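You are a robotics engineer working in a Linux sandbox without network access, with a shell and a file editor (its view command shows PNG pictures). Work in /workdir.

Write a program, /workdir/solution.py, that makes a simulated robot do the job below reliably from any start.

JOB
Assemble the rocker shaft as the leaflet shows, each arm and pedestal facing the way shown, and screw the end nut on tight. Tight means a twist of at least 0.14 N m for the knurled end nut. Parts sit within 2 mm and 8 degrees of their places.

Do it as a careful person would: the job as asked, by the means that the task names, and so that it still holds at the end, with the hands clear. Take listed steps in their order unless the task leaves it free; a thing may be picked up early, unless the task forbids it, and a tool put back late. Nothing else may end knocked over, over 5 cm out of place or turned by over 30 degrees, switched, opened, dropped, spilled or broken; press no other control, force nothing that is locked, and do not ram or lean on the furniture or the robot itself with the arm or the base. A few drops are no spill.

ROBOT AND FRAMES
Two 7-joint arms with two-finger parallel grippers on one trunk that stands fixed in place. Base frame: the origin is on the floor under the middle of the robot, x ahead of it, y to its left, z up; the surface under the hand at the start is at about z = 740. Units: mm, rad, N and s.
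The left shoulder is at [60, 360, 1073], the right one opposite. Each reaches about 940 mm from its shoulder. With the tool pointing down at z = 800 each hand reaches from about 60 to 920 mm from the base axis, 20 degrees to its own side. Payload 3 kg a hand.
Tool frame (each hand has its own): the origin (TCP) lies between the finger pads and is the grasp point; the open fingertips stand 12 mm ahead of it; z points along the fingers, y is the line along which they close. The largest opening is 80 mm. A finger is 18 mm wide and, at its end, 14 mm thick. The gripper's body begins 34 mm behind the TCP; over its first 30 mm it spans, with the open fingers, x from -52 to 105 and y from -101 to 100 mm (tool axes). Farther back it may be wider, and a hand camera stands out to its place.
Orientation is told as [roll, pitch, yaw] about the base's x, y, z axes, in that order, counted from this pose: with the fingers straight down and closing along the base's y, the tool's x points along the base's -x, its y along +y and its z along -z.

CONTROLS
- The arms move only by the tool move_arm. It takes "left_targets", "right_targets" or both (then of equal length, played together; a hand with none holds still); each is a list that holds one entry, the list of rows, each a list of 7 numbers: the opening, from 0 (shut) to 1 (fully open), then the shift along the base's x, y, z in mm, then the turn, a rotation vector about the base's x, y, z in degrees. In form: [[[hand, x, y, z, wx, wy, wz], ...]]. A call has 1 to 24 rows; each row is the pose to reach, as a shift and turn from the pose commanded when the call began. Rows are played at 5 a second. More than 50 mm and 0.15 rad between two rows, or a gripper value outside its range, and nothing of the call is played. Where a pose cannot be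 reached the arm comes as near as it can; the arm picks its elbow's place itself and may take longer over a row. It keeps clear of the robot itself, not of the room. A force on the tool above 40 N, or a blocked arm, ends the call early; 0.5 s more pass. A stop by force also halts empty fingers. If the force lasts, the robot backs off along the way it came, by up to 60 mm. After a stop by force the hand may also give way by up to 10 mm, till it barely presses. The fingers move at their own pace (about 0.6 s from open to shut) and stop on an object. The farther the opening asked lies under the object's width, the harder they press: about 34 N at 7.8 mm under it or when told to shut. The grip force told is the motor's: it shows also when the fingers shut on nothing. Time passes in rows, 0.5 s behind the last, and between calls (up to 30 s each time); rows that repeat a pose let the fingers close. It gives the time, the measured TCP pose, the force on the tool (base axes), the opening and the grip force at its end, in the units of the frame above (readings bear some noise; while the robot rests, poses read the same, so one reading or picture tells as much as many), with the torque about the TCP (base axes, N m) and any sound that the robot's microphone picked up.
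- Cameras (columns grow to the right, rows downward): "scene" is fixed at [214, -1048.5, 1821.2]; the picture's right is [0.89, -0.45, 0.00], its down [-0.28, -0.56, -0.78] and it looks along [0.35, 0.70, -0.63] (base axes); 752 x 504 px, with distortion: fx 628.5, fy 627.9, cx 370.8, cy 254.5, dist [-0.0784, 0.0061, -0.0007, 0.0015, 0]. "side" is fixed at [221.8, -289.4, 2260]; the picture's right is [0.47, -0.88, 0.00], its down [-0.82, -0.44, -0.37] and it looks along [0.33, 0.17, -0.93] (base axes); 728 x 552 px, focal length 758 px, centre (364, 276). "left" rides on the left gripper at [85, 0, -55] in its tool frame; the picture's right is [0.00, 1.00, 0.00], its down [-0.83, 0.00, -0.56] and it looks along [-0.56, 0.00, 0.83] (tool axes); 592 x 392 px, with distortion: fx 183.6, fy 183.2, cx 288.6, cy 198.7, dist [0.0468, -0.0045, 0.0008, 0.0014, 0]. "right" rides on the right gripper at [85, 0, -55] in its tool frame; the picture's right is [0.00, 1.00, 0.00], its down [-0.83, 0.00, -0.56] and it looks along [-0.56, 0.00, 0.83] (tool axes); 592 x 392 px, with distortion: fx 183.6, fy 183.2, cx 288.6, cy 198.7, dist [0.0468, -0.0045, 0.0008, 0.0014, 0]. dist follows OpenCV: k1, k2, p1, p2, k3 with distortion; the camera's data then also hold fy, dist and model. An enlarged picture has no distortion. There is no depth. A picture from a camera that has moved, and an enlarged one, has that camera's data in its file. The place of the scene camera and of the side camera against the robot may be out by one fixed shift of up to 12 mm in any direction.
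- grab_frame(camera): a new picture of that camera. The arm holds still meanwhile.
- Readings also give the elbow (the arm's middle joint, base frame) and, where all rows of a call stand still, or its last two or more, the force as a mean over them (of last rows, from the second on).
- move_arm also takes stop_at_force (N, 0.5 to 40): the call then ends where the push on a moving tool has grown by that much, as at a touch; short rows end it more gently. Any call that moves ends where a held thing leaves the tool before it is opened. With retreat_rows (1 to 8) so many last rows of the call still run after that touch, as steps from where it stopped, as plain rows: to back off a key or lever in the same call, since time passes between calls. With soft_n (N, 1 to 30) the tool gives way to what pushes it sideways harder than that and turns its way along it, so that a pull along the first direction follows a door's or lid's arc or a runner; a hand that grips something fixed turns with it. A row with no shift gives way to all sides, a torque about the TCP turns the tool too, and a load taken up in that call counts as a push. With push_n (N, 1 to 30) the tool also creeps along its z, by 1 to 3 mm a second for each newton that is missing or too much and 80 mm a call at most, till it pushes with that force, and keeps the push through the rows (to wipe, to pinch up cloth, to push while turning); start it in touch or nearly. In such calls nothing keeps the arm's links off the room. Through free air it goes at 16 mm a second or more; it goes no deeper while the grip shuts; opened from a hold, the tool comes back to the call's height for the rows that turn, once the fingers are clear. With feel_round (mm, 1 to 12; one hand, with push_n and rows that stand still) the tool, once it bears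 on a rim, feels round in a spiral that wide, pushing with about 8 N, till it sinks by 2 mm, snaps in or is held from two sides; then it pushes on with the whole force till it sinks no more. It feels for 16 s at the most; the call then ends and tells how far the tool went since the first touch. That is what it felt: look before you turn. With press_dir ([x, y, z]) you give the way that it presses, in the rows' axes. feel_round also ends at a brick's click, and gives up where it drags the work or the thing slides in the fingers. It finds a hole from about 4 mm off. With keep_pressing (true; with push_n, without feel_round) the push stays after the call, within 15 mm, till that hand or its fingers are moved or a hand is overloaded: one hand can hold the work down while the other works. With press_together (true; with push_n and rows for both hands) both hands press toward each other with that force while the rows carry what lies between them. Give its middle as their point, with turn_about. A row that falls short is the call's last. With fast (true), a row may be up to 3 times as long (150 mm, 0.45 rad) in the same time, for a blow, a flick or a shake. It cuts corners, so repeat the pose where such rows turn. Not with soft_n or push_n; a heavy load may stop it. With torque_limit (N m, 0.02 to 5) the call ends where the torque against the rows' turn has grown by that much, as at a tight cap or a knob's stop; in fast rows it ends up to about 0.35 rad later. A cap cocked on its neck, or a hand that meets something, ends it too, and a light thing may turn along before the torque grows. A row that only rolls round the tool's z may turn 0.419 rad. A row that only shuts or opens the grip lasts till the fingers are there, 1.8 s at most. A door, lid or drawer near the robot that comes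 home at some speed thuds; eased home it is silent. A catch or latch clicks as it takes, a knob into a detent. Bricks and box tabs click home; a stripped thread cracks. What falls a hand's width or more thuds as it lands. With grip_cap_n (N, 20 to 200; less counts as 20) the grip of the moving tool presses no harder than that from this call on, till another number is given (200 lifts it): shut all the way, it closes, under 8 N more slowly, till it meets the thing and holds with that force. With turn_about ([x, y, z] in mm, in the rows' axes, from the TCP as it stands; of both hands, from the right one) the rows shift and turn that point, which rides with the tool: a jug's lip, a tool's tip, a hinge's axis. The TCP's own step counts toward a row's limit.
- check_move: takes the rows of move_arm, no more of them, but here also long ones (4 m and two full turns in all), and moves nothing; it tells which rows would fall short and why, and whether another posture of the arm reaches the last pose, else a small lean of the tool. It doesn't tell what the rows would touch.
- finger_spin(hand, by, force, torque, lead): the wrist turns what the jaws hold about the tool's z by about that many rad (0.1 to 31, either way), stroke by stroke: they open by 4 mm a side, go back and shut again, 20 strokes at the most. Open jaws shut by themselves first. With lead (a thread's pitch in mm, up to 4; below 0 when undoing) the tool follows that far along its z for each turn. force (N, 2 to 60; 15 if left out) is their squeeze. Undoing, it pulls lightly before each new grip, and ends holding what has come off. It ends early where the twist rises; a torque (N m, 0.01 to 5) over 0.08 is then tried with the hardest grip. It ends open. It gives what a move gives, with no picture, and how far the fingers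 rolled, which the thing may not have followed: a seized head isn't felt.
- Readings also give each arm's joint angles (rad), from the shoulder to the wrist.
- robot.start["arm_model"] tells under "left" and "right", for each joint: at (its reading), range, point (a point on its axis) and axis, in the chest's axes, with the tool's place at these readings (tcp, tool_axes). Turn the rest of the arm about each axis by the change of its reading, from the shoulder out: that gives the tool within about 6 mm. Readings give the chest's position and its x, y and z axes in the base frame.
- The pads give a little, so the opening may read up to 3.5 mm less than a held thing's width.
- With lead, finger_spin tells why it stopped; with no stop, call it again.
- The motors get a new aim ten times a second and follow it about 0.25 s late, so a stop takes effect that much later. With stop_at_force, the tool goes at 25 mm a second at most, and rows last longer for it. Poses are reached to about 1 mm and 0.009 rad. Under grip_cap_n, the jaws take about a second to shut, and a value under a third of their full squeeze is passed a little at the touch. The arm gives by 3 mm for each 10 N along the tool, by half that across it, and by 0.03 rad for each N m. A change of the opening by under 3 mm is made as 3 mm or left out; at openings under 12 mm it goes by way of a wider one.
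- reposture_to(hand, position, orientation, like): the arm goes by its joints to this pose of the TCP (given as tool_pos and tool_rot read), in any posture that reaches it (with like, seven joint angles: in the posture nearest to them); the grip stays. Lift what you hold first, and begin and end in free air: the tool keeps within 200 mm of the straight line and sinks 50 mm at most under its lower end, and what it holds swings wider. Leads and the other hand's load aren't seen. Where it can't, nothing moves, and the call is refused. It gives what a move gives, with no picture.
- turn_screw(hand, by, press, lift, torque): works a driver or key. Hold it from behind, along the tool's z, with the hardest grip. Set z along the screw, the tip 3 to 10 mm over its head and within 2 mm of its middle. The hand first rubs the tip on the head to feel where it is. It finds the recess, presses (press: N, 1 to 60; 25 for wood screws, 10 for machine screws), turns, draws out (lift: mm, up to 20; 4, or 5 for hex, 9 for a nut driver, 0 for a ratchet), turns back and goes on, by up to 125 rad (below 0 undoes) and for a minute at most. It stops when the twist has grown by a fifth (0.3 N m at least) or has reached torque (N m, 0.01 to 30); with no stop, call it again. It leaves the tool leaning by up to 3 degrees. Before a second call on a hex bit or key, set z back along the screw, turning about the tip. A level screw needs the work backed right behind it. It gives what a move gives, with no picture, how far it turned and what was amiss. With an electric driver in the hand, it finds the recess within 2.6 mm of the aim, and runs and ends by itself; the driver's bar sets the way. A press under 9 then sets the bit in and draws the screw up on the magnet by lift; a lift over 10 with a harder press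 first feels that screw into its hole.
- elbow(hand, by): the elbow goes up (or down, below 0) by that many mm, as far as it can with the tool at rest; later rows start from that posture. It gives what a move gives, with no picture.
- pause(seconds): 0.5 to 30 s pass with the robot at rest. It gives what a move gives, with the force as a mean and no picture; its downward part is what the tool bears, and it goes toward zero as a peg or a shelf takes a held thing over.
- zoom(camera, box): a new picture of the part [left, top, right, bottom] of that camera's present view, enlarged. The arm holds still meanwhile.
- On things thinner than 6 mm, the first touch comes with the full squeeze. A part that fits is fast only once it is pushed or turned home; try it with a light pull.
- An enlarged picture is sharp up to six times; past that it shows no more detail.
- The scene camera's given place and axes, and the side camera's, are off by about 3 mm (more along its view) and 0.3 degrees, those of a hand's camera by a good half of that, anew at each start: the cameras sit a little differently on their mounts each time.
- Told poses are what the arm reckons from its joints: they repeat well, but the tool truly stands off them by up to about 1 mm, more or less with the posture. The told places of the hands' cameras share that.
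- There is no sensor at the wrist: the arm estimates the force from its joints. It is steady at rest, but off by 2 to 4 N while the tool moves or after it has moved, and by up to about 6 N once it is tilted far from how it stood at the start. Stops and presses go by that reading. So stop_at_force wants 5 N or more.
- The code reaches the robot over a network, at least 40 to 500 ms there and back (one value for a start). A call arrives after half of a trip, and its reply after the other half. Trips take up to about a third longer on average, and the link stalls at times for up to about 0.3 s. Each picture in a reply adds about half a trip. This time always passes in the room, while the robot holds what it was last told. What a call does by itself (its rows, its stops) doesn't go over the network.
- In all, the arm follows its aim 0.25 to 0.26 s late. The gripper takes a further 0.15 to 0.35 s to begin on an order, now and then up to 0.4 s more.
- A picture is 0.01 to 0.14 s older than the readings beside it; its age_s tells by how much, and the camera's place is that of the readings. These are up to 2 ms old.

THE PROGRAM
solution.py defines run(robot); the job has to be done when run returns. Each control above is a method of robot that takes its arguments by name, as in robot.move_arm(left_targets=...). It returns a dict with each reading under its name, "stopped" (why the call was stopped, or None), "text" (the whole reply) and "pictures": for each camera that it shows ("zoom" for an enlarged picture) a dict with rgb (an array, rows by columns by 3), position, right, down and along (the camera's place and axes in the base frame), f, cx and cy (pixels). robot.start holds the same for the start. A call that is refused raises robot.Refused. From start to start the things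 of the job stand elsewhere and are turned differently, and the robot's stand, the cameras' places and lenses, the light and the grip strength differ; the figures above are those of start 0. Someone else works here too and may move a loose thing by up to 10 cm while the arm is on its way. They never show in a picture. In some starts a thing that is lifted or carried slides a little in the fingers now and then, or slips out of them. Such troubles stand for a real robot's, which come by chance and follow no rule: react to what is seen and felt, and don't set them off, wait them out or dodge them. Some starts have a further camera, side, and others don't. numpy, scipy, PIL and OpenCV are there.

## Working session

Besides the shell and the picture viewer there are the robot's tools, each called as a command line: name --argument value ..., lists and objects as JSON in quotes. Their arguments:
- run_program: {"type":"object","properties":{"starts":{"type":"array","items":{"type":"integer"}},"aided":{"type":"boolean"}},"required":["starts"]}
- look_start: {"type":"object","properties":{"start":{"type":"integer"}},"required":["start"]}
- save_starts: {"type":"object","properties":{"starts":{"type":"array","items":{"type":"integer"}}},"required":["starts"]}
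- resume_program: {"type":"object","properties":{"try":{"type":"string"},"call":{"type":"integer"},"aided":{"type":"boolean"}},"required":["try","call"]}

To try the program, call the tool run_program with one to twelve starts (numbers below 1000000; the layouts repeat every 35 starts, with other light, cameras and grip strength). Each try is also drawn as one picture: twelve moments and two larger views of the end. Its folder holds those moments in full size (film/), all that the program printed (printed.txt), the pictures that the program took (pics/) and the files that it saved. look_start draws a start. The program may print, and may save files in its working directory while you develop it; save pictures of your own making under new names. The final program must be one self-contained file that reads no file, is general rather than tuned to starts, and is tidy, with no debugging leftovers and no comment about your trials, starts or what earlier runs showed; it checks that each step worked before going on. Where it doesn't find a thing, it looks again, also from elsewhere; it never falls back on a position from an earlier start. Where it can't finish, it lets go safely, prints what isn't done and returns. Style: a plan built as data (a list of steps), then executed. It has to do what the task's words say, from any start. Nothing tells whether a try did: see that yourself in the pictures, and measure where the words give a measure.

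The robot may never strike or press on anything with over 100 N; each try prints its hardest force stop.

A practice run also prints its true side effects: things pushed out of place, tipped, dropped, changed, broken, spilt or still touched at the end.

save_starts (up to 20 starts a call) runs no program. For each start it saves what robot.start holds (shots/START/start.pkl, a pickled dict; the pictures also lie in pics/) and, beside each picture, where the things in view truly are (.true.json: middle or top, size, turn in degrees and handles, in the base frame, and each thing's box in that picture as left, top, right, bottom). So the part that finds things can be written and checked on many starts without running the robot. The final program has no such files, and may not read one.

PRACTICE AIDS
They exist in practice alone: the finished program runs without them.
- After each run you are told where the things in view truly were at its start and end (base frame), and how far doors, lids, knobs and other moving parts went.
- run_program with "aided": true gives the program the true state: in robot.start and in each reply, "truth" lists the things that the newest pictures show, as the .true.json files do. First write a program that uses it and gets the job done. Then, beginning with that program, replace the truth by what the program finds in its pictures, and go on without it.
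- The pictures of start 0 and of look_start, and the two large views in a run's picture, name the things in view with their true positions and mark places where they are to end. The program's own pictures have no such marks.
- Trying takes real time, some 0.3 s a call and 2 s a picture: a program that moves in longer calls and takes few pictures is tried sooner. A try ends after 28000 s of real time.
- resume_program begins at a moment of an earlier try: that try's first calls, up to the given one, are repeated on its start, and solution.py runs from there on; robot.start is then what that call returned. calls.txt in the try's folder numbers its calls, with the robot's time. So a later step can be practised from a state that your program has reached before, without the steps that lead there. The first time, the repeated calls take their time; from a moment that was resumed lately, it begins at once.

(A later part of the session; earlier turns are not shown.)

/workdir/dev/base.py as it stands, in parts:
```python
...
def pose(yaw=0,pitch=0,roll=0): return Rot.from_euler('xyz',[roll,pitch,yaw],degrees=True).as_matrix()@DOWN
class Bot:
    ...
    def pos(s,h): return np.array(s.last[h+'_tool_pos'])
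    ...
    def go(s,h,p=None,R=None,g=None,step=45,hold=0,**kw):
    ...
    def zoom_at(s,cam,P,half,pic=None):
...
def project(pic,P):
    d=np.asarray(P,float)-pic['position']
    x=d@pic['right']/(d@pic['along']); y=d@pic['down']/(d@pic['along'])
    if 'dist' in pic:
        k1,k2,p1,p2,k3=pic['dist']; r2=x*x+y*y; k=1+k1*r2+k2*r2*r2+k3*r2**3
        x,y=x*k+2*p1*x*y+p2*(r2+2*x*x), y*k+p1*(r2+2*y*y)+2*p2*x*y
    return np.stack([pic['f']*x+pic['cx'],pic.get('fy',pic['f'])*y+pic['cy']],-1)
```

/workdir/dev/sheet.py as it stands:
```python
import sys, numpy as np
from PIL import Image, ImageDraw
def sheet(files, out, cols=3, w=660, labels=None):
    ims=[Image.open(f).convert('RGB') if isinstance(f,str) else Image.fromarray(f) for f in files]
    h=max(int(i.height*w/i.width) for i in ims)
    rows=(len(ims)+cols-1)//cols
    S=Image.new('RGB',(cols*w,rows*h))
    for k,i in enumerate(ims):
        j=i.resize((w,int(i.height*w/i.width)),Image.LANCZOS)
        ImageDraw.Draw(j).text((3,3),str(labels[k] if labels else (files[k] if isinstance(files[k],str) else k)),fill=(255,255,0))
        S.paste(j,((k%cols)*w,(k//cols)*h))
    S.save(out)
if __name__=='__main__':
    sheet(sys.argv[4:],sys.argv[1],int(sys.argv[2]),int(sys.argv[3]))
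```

View /workdir/dev/a.png

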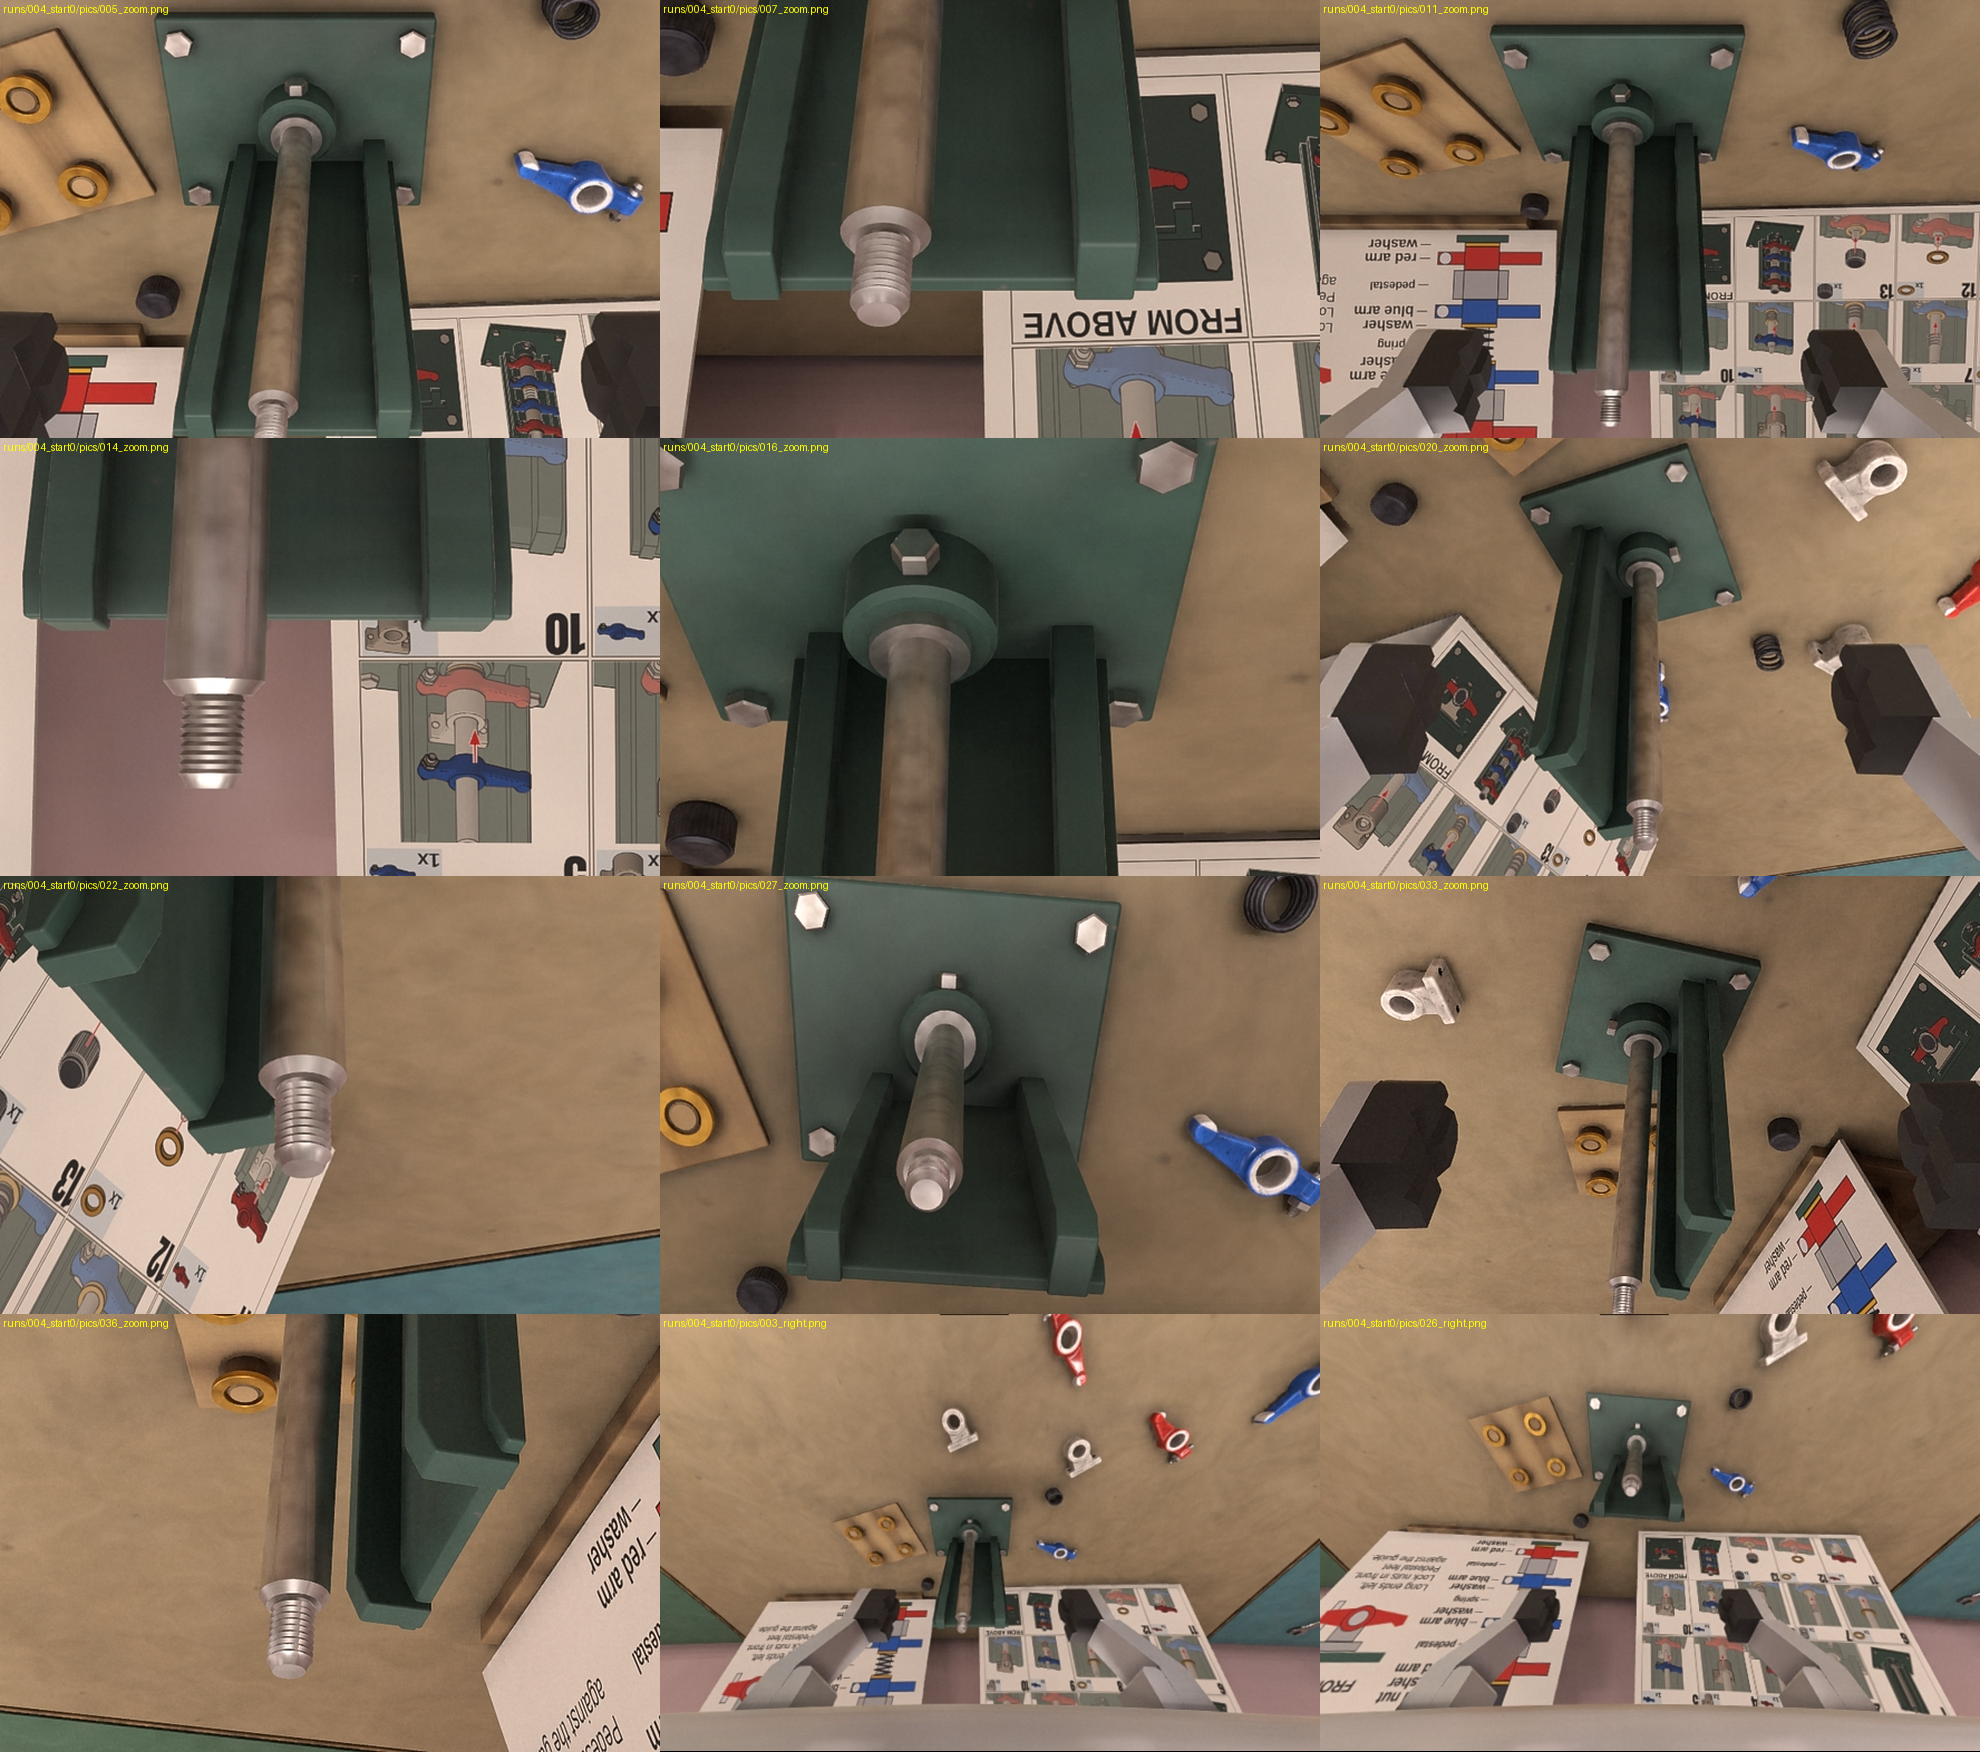

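View /workdir/dev/b.png

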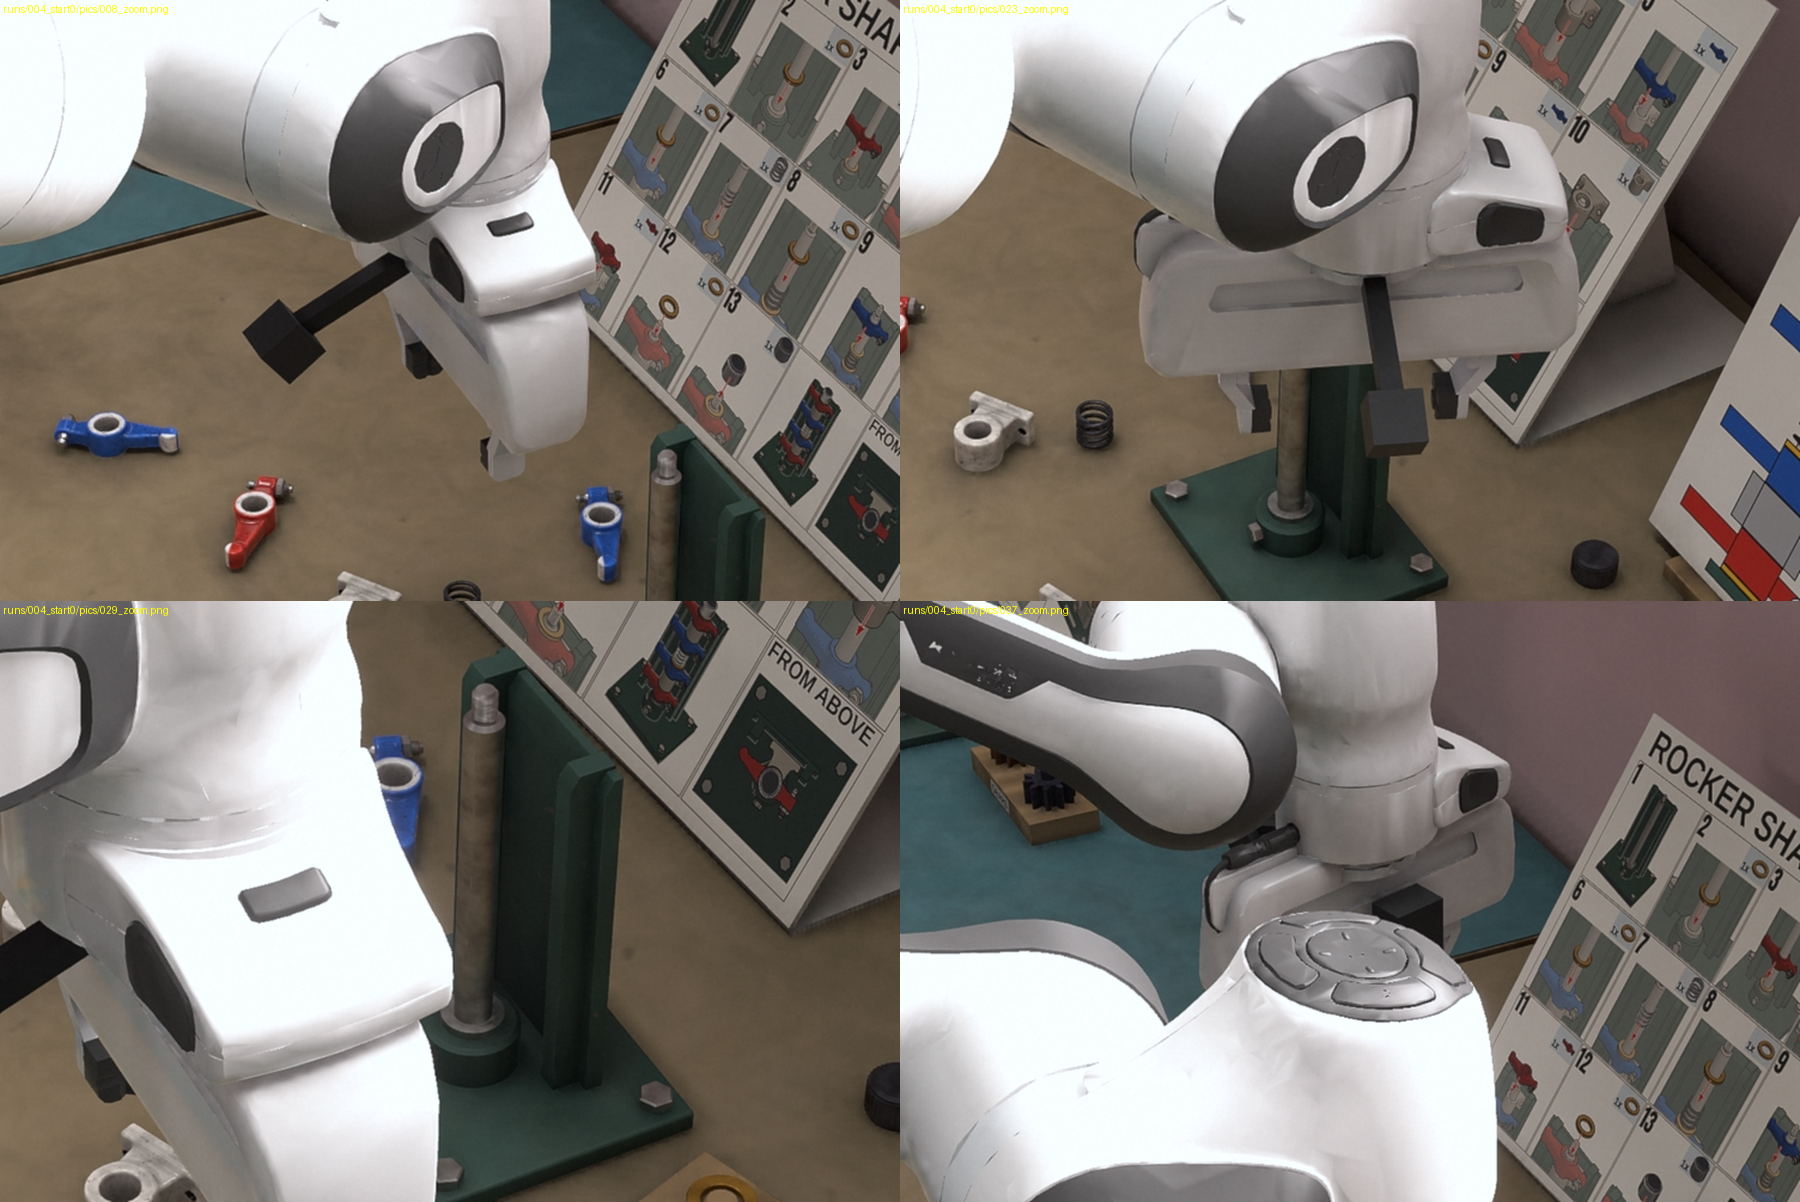

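```bash
cd /workdir; cat > dev/tri.py <<'E'
import json,numpy as np,cv2
from PIL import Image
def load(p):
    d=json.load(open(p+'.json'))
    for k in ('position','right','down','along','dist'):
        if k in d: d[k]=np.array(d[k],float)
    d['rgb']=np.array(Image.open(p+'.png').convert('RGB'))
    return d
def ray(c,u,v):
    d=c['right']*(u-c['cx'])/c['f']+c['down']*(v-c['cy'])/c['f']+c['along']
    return d/np.linalg.norm(d)
def tri(obs):
    A=np.zeros((3,3));b=np.zeros(3)
    for c,u,v in obs:
        d=ray(c,u,v);M=np.eye(3)-np.outer(d,d);A+=M;b+=M@c['position']
    p=np.linalg.solve(A,b)
    res=[np.linalg.norm(np.cross(p-c['position'],ray(c,u,v))) for c,u,v in obs]
    return np.round(p,1),np.round(res,1)
def onz(c,u,v,z):
    d=ray(c,u,v); return c['position']+d*(z-c['position'][2])/d[2]
E
python3 - <<'E'
import sys; sys.path.insert(0,'dev')
from tri import *
P='runs/004_start0/pics/%03d_zoom'
C={i:load(P%i) for i in (5,7,11,14,16,20,22,27,33,36)}
k=592/660
def o(i,x,y):
    return (C[i],(x%660)*k,(y%438)*k)
print('tip',tri([o(7,879,308),o(14,211,786),o(22,304,1163),o(27,926,1195)]))
print('shoulder',tri([o(7,886,233),o(14,214,682),o(22,303,1077),o(27,929,1168)]))
print('bolt FR',tri([o(5,178,45),o(11,1515,59),o(20,1676,472),o(27,811,911)]))
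print('bolt FL',tri([o(5,413,45),o(11,1721,59),o(20,1725,597),o(27,1091,933)]))
print('bolt BR',tri([o(5,199,194),o(16,747,713),o(20,1540,516),o(27,821,1142)]))
print('bolt BL',tri([o(5,406,194),o(16,1126,713)]))
print('seat',tri([o(5,296,138),o(16,920,655),o(20,1645,575),o(27,945,1042)]))
print('plate FL',tri([o(5,436,18),o(11,1744,33),o(20,1741,599),o(27,1121,906)]))
print('plate FR',tri([o(5,156,18),o(11,1491,33),o(20,1688,448)]))
print('plate BR',tri([o(5,184,205),o(16,693,720),o(20,1520,499),o(27,803,1160)]))
print('ribL front top outer',tri([o(7,1137,253),o(27,1097,1243)]))
print('ribL front top inner',tri([o(7,1080,253),o(27,1057,1243)]))
print('ribR front top outer',tri([o(7,723,255),o(27,805,1232)]))
print('ribR front top inner',tri([o(7,777,255),o(27,843,1235)]))
print('ribL back top outer',tri([o(7,1133,299),o(27,1091,1295),o(14,492,629)]))
print('ribL back top inner',tri([o(7,1076,299),o(27,1053,1292),o(14,423,629)]))
print('ribR back top outer',tri([o(7,733,299),o(27,806,1280),o(14,42,630)]))
print('ribR back top inner',tri([o(7,781,299),o(27,841,1281),o(14,108,630)]))
print('ribL foot inner',tri([o(5,364,140),o(16,1050,626),o(27,1020,1078)]))
print('ribL foot outer',tri([o(5,384,140),o(16,1093,626),o(27,1044,1079)]))
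print('ribR foot inner',tri([o(5,257,145),o(16,841,633),o(27,893,1075)]))
print('ribR foot outer',tri([o(5,239,145),o(16,808,633),o(27,872,1074)]))
print('wall foot L',tri([o(5,362,161),o(16,1050,659),o(27,1016,1106)]))
print('wall top back L',tri([o(7,1158,290),o(27,1104,1293),o(14,511,618)]))
print('wall top back R',tri([o(7,704,290),o(27,788,1273),o(14,24,616)]))
for i,c in C.items(): print(i,c['position'],c['f'])
E
```

```text
tip (array([769.9, -81. , 937.7]), array([0.5, 0.7, 1.1, 0.9]))
shoulder (array([769.5, -81. , 923.3]), array([0.3, 0.4, 1.6, 1.6]))
bolt FR (array([ 726.1, -139.6,  751.3]), array([0.4, 0.6, 1.5, 1.6]))
bolt FL (array([725.3, -22.8, 751.6]), array([0.6, 0.6, 1.2, 1.5]))
bolt BR (array([ 822.4, -139.6,  751.3]), array([1.2, 0.7, 1.9, 1.2]))
bolt BL (array([818.4, -20.6, 754.2]), array([0.4, 0.4]))
seat (array([768.7, -81. , 770.8]), array([0.3, 0.5, 1.4, 1.5]))
plate FL (array([714.5, -11. , 744.8]), array([0.6, 0.4, 1.4, 1. ]))
plate FR (array([ 715.3, -150.2,  744. ]), array([0.7, 0.2, 0.6]))
plate BR (array([ 832.3, -153.4,  747.3]), array([3. , 5.6, 0.7, 3.1]))
ribL front top outer (array([789.2, -34.4, 913.9]), array([0.3, 0.3]))
ribL front top inner (array([790.3, -45.3, 913.2]), array([0.2, 0.2]))
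ribR front top outer (array([ 792.5, -114.7,  912.4]), array([0.1, 0.1]))
ribR front top inner (array([ 792.7, -104.3,  912.2]), array([0.2, 0.2]))
ribL back top outer (array([807. , -32.8, 911.9]), array([1. , 0.2, 0.9]))
ribL back top inner (array([806.7, -44.8, 912.1]), array([0.7, 0.7, 0.4]))
ribR back top outer (array([ 807.7, -115.8,  912. ]), array([1.2, 0.2, 1.5]))
ribR back top inner (array([ 807.4, -105. ,  912.1]), array([0.3, 0.5, 0.3]))
ribL foot inner (array([784.6, -45.4, 748.6]), array([0.5, 0.6, 0.1]))
ribL foot outer (array([784.2, -34. , 749. ]), array([0.2, 0.1, 0.1]))
ribR foot inner (array([ 787.6, -104.7,  748.9]), array([0.7, 0.3, 0.4]))
ribR foot outer (array([ 787.9, -114.5,  748.6]), array([0.5, 0.1, 0.5]))
wall foot L (array([797.3, -45.7, 750.4]), array([0.4, 0.4, 0.3]))
wall top back L (array([807.2, -28.4, 909.9]), array([0.5, 0.3, 0.3]))
wall top back R (array([ 807.4, -120.9,  909.8]), array([0.5, 0.3, 0.3]))
5 [ 575.4  -61.1 1055.2] 604.1
7 [ 575.4  -61.  1055.2] 1104.2
11 [559.8 -61.1 935.9] 364.4
14 [559.8 -61.1 935.8] 1104.2
16 [559.8 -61.2 935.8] 906.3
20 [ 691.8 -300.1 1035.2] 457.9
22 [ 691.8 -300.1 1035.2] 1099.9
27 [ 709.8  -77.  1082.9] 607.4
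33 [ 716.9  212.5 1054.6] 522.7
36 [ 716.9  212.5 1054.6] 1099.0
```

```bash
cd /workdir; cat > dev/stands.py <<'E'
import sys; sys.path.insert(0,'dev')
from base import project
import pickle,numpy as np,cv2,json,glob
from sheet import sheet
def ortho(pic,x0,x1,y0,y1,z,res):
    xs=np.arange(x1,x0,-res); ys=np.arange(y1,y0,-res)
    X,Y=np.meshgrid(xs,ys,indexing='ij')
    uv=project(pic,np.stack([X,Y,np.full_like(X,z)],-1)).astype(np.float32)
    return cv2.remap(pic['rgb'],uv[...,0],uv[...,1],cv2.INTER_LINEAR)
ims=[];lab=[]
for s in range(35):
    d=pickle.load(open(f'shots/{s}/start.pkl','rb'))['pictures']
    a=ortho(d['right'],350,1050,-550,600,748,2.5); b=ortho(d['left'],350,1050,-550,600,748,2.5)
    m=((a.astype(int)+b)//2).astype(np.uint8)
    for x in range(400,1050,100): cv2.line(m,(0,int((1050-x)/2.5)),(8,int((1050-x)/2.5)),(255,255,0))
    for y in range(-500,600,100): cv2.line(m,(int((600-y)/2.5),272),(int((600-y)/2.5),280),(255,255,0) if y else (255,0,0))
    for sy in (360,-360): cv2.circle(m,(int((600-sy)/2.5),int((1050-60)/2.5)),int(800/2.5),(0,255,255))
    ims.append(m);lab.append(s)
sheet(ims[:18],'dev/a.png',3,660,lab[:18]); sheet(ims[18:],'dev/b.png',3,660,lab[18:])
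E
python3 dev/stands.py
```

```text
(no output)
```

View /workdir/dev/a.png

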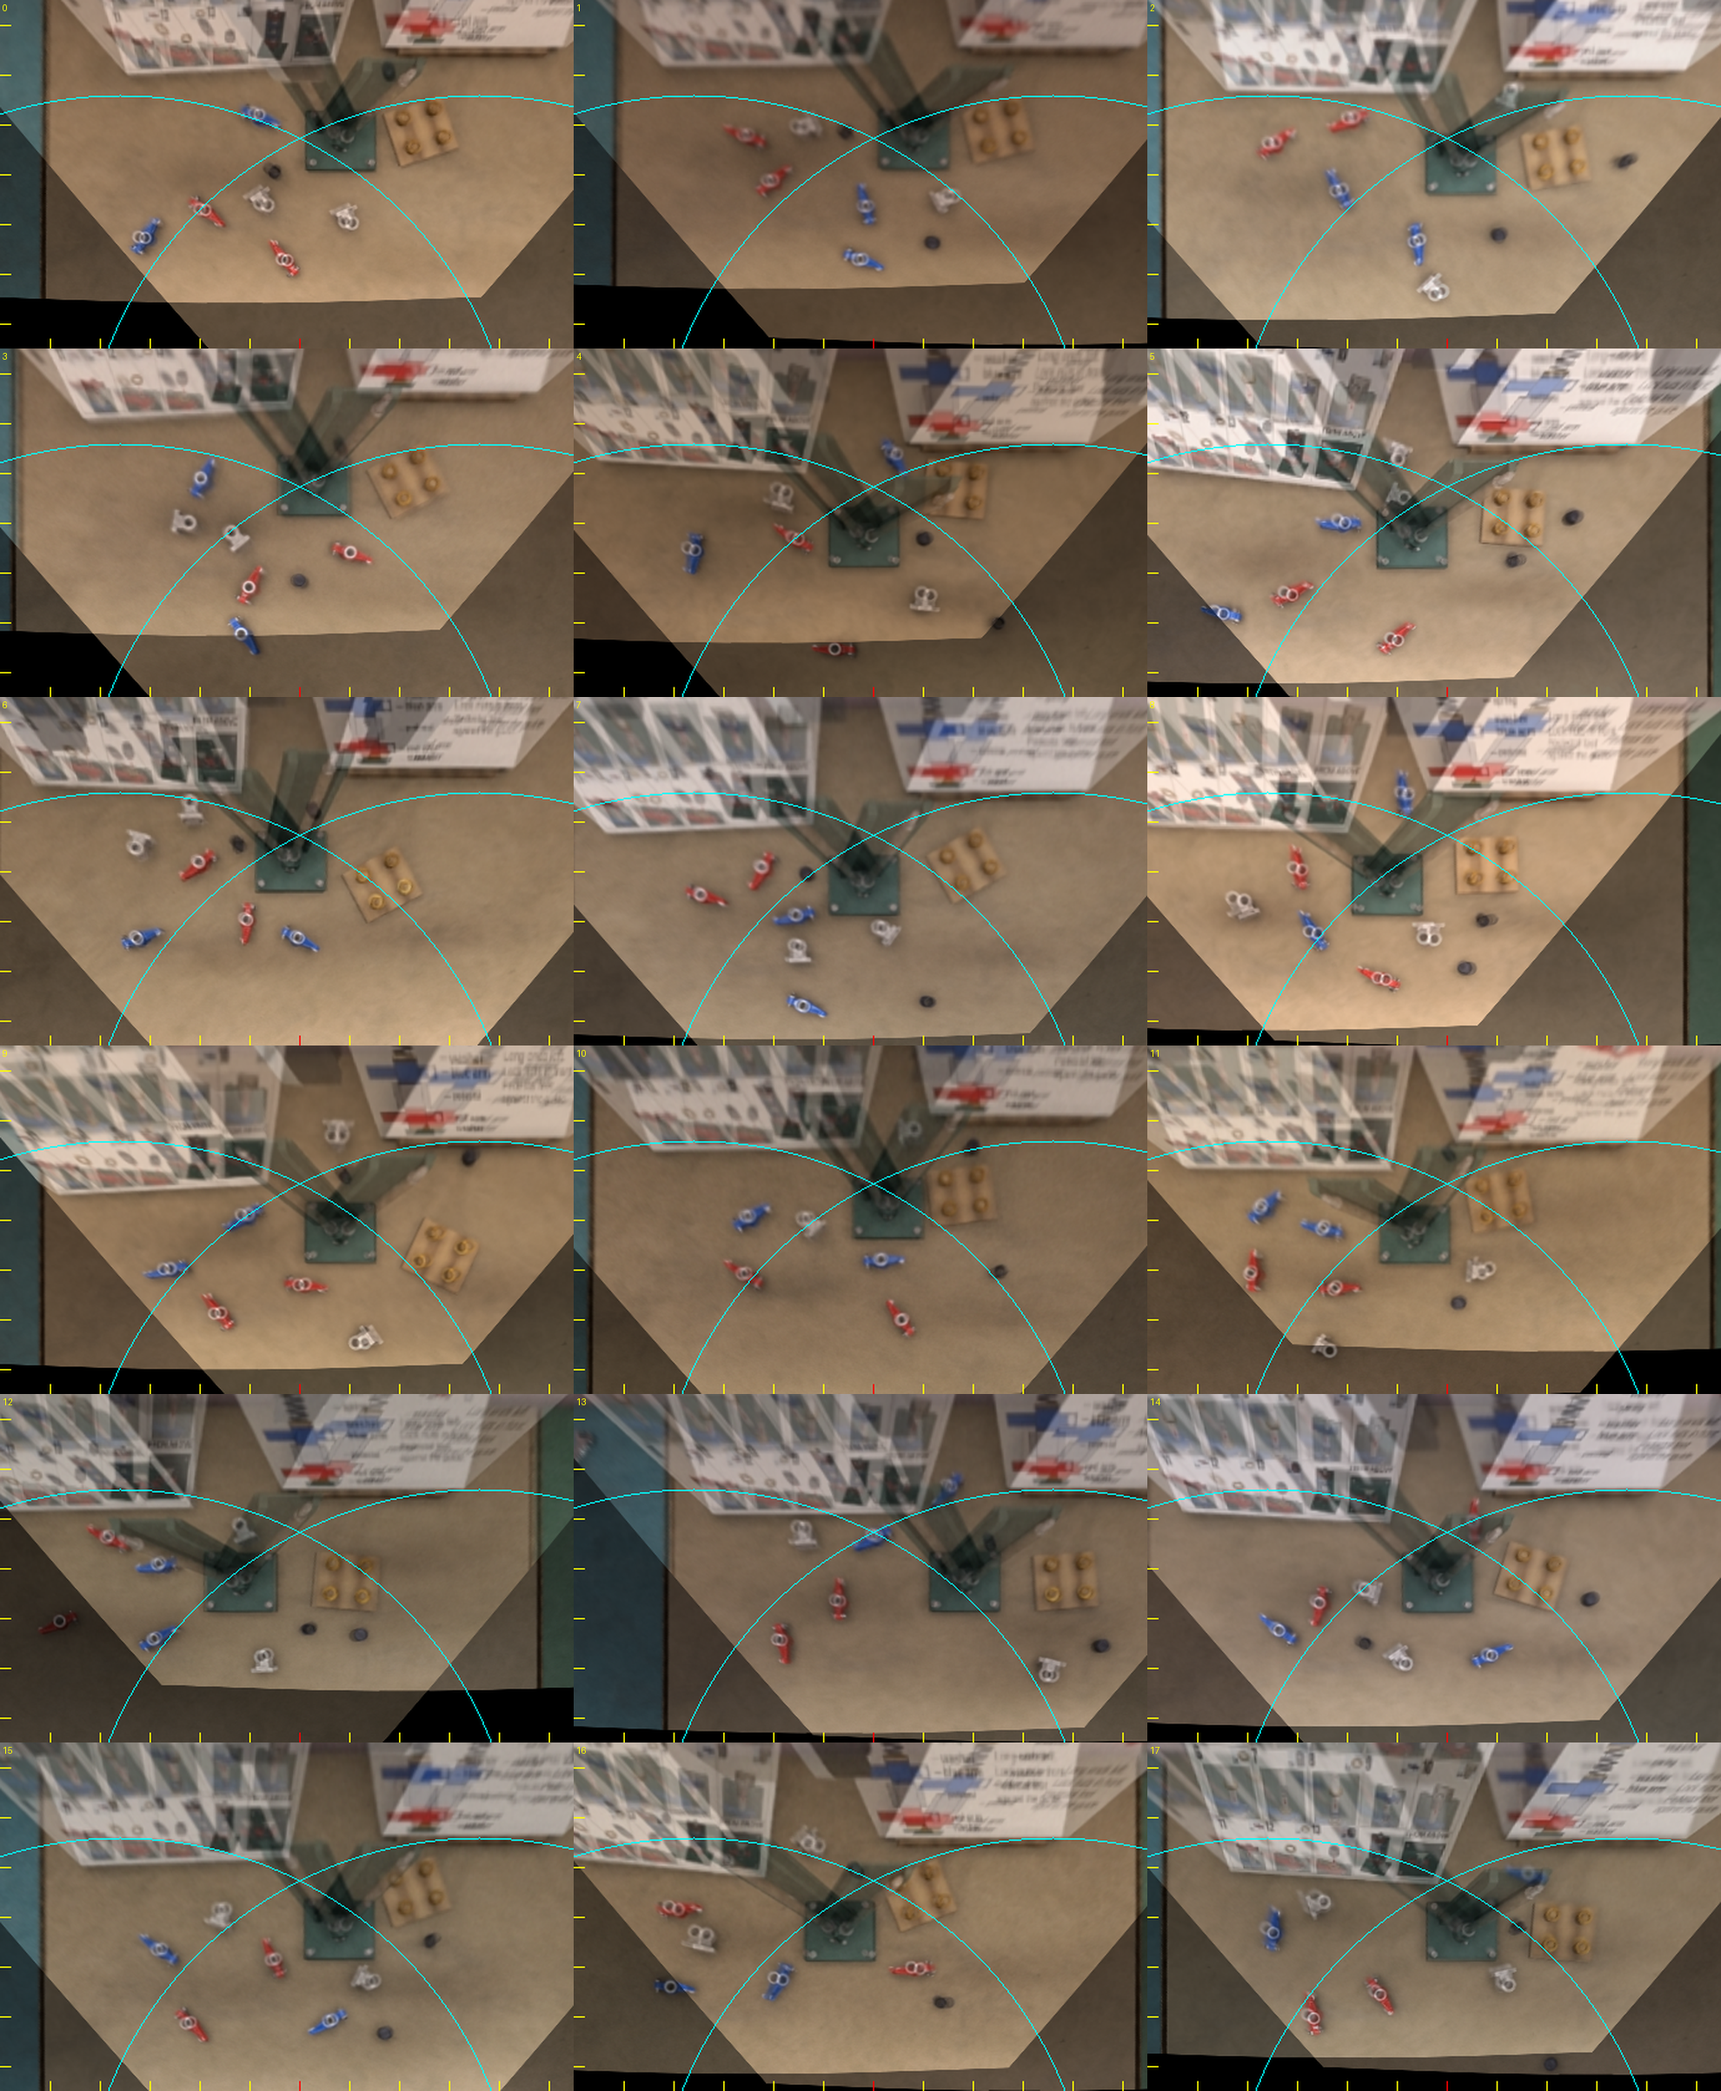

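View /workdir/dev/b.png

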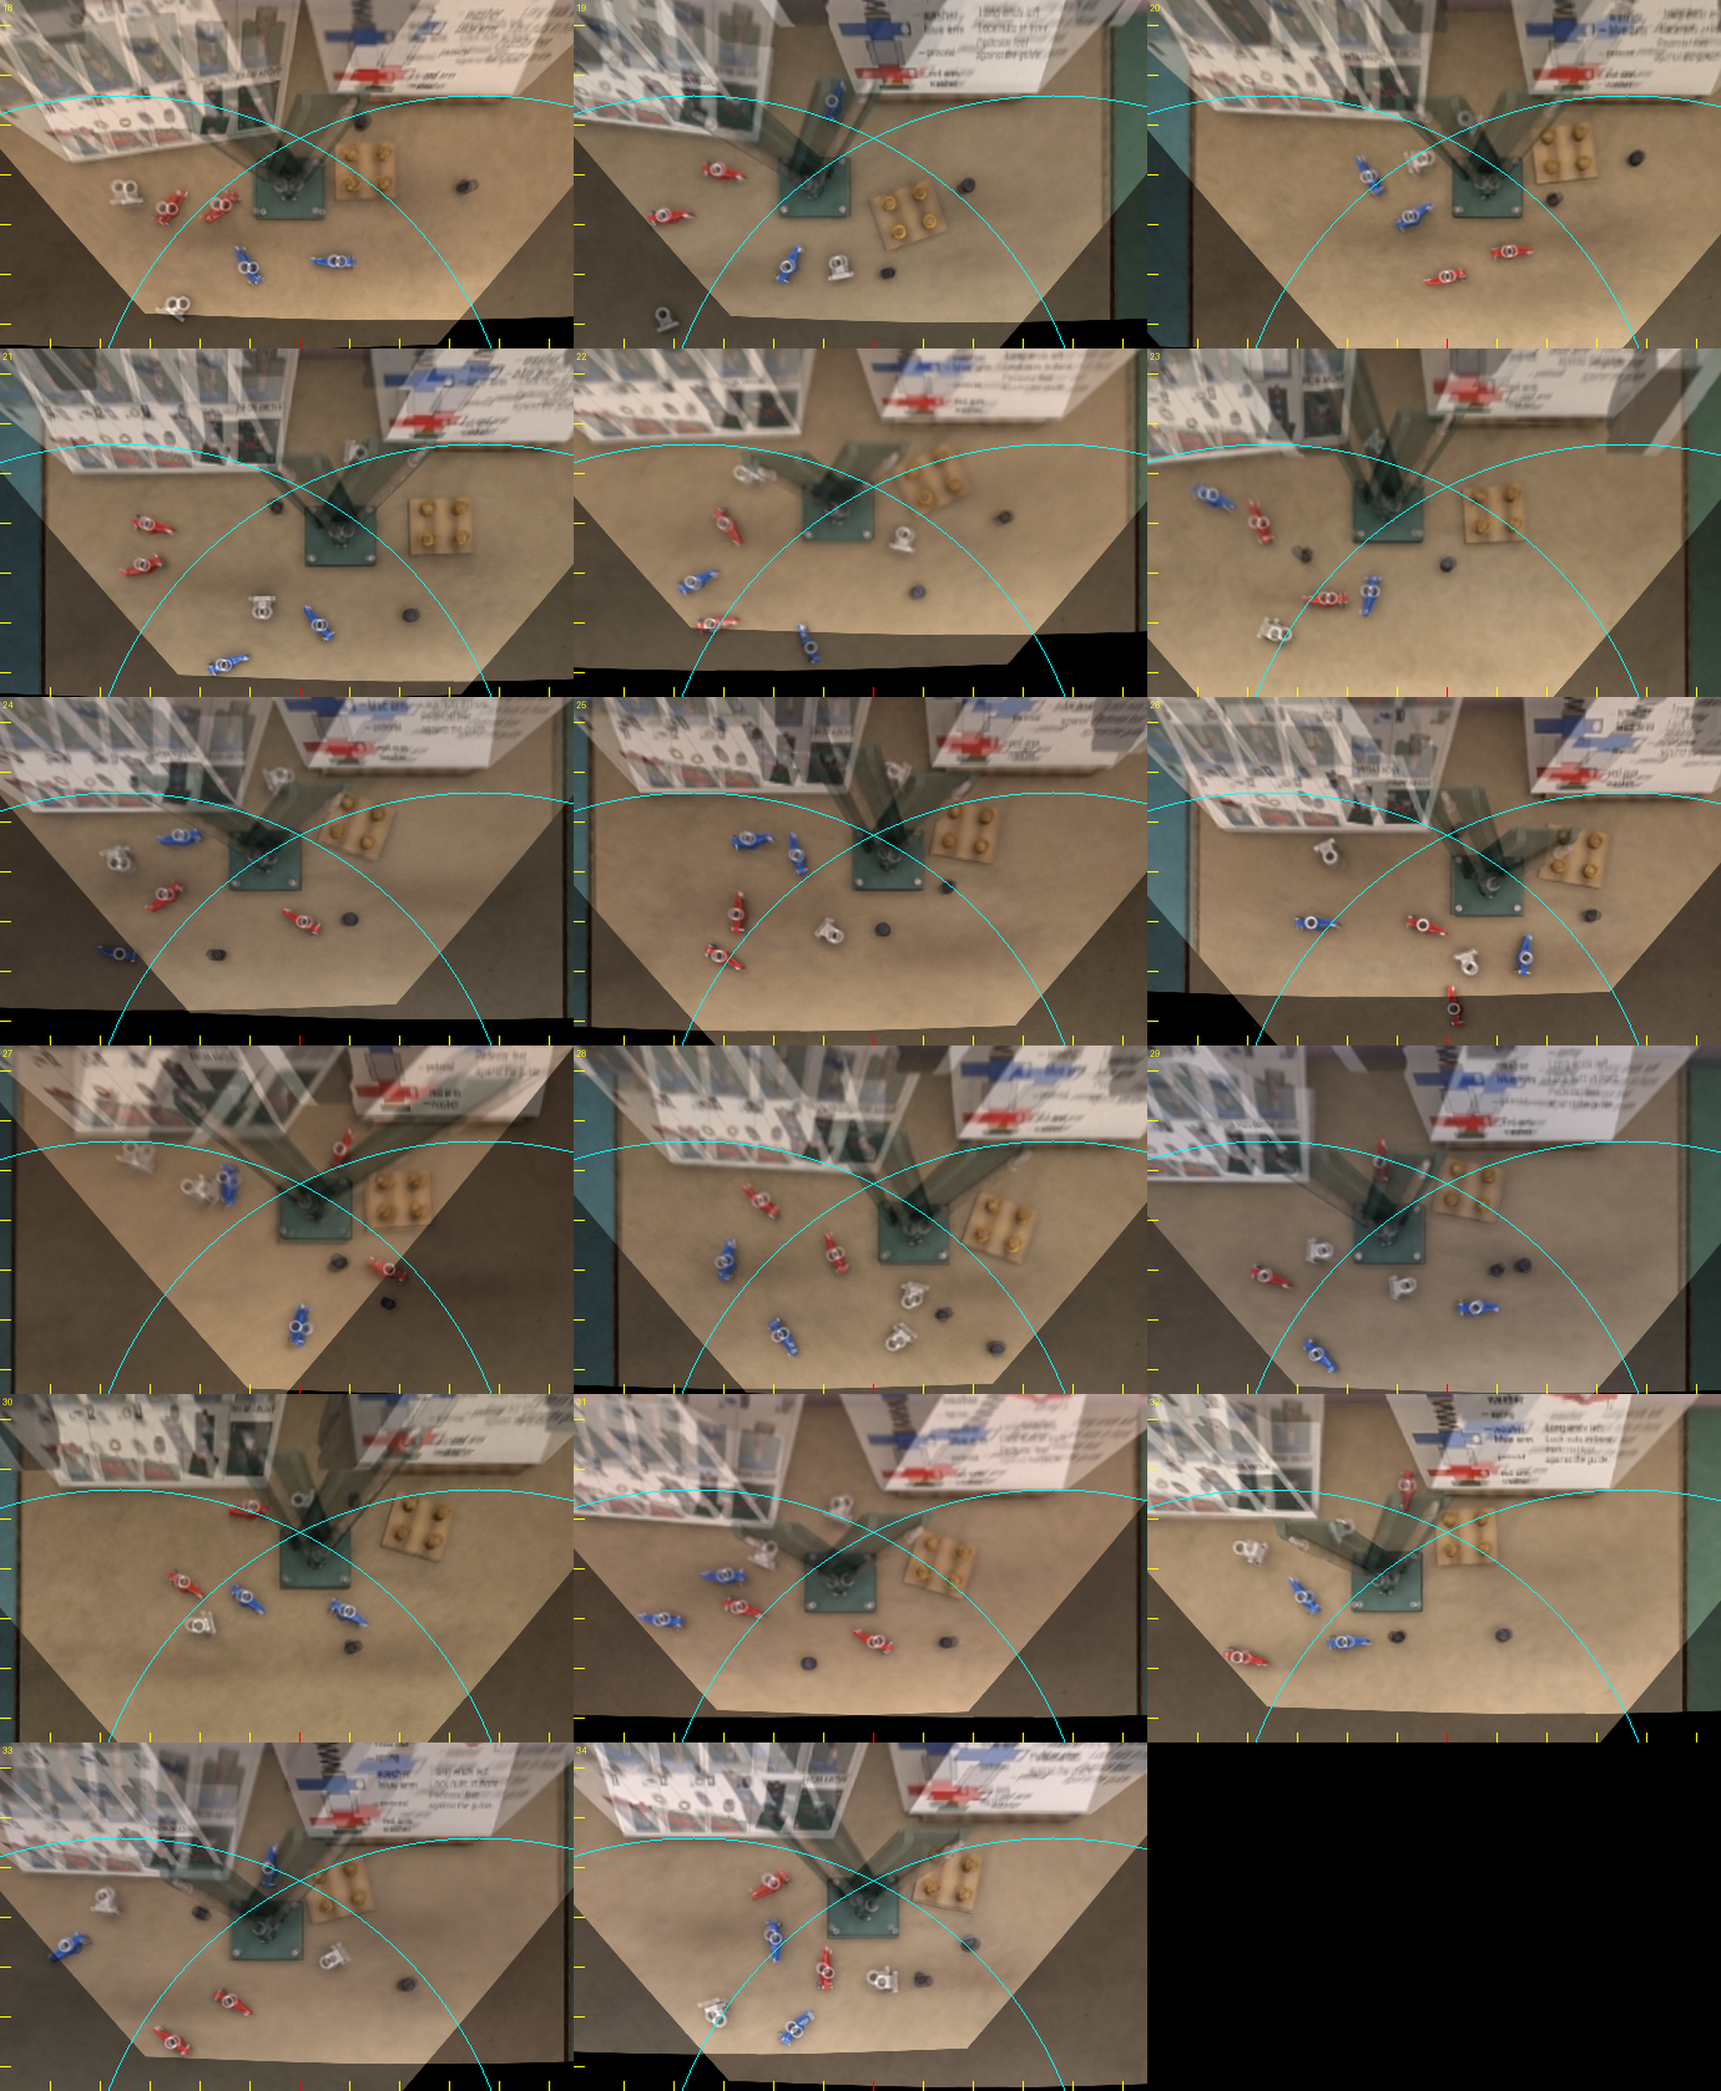

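```bash
cd /workdir; cat > dev/e2.py <<'E'
def run(robot):
    b=Bot(robot); S=robot.start['pictures']
    b.go('left',[500,450,1150],pose(0))
    for P in ([536,35,750],[613,-93,750]):
        P=np.array(P,float)
        b.go('right',P+[85,0,260],pose(0),hold=1)
        b.zoom_at('right',P,33)
        b.go('right',P+[-20,0,100],pose(0),hold=1)
        b.go('right',P+[-20,0,45],pose(0),hold=1)
        b.zoom_at('right',P,55)
        b.go('right',P+[-20,0,150],pose(0),hold=1)
    P=np.array([536,35,750.])
    b.go('right',P+[0,0,100],pose(40),hold=1)
    b.go('right',P+[0,0,2],pose(40),hold=1)
    b.zoom_at('right',P,100)
    b.go('right',P+[0,0,100],pose(40),hold=1)
    b.go('right',P+[0,0,100],pose(-50),hold=1)
    b.go('right',P+[-15,15,25],pose(-50),hold=1)
    b.zoom_at('right',P,80)
    b.go('right',P+[0,0,150],pose(0),hold=1)
    P=np.array([757,-222,757.])
    b.go('right',P+[-100,0,200],pose(0),hold=1)
    b.go('right',P+[-10,-20,25],pose(0),hold=1)
    b.zoom_at('right',P,35)
    b.go('right',P+[60,-20,90],pose(0),hold=1)
    b.zoom_at('right',P,33)
    b.zoom_at('right',[914,-177,750],33)
    b.go('right',[500,-400,1100],pose(0,0),hold=1)
    P=np.array([710,53,752.])
    b.go('left',P+[0,30,260],pose(0),hold=1)
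    b.go('left',P+[-20,30,30],pose(-40),hold=1)
    b.zoom_at('left',P,40)
    b.go('left',P+[-100,100,200],pose(0),hold=1,g=0)
    b.go('left',hold=4)
    b.zoom_at('left',b.pos('left'),50)
E
cat dev/base.py dev/e2.py > solution.py
```

```text
(no output)
```

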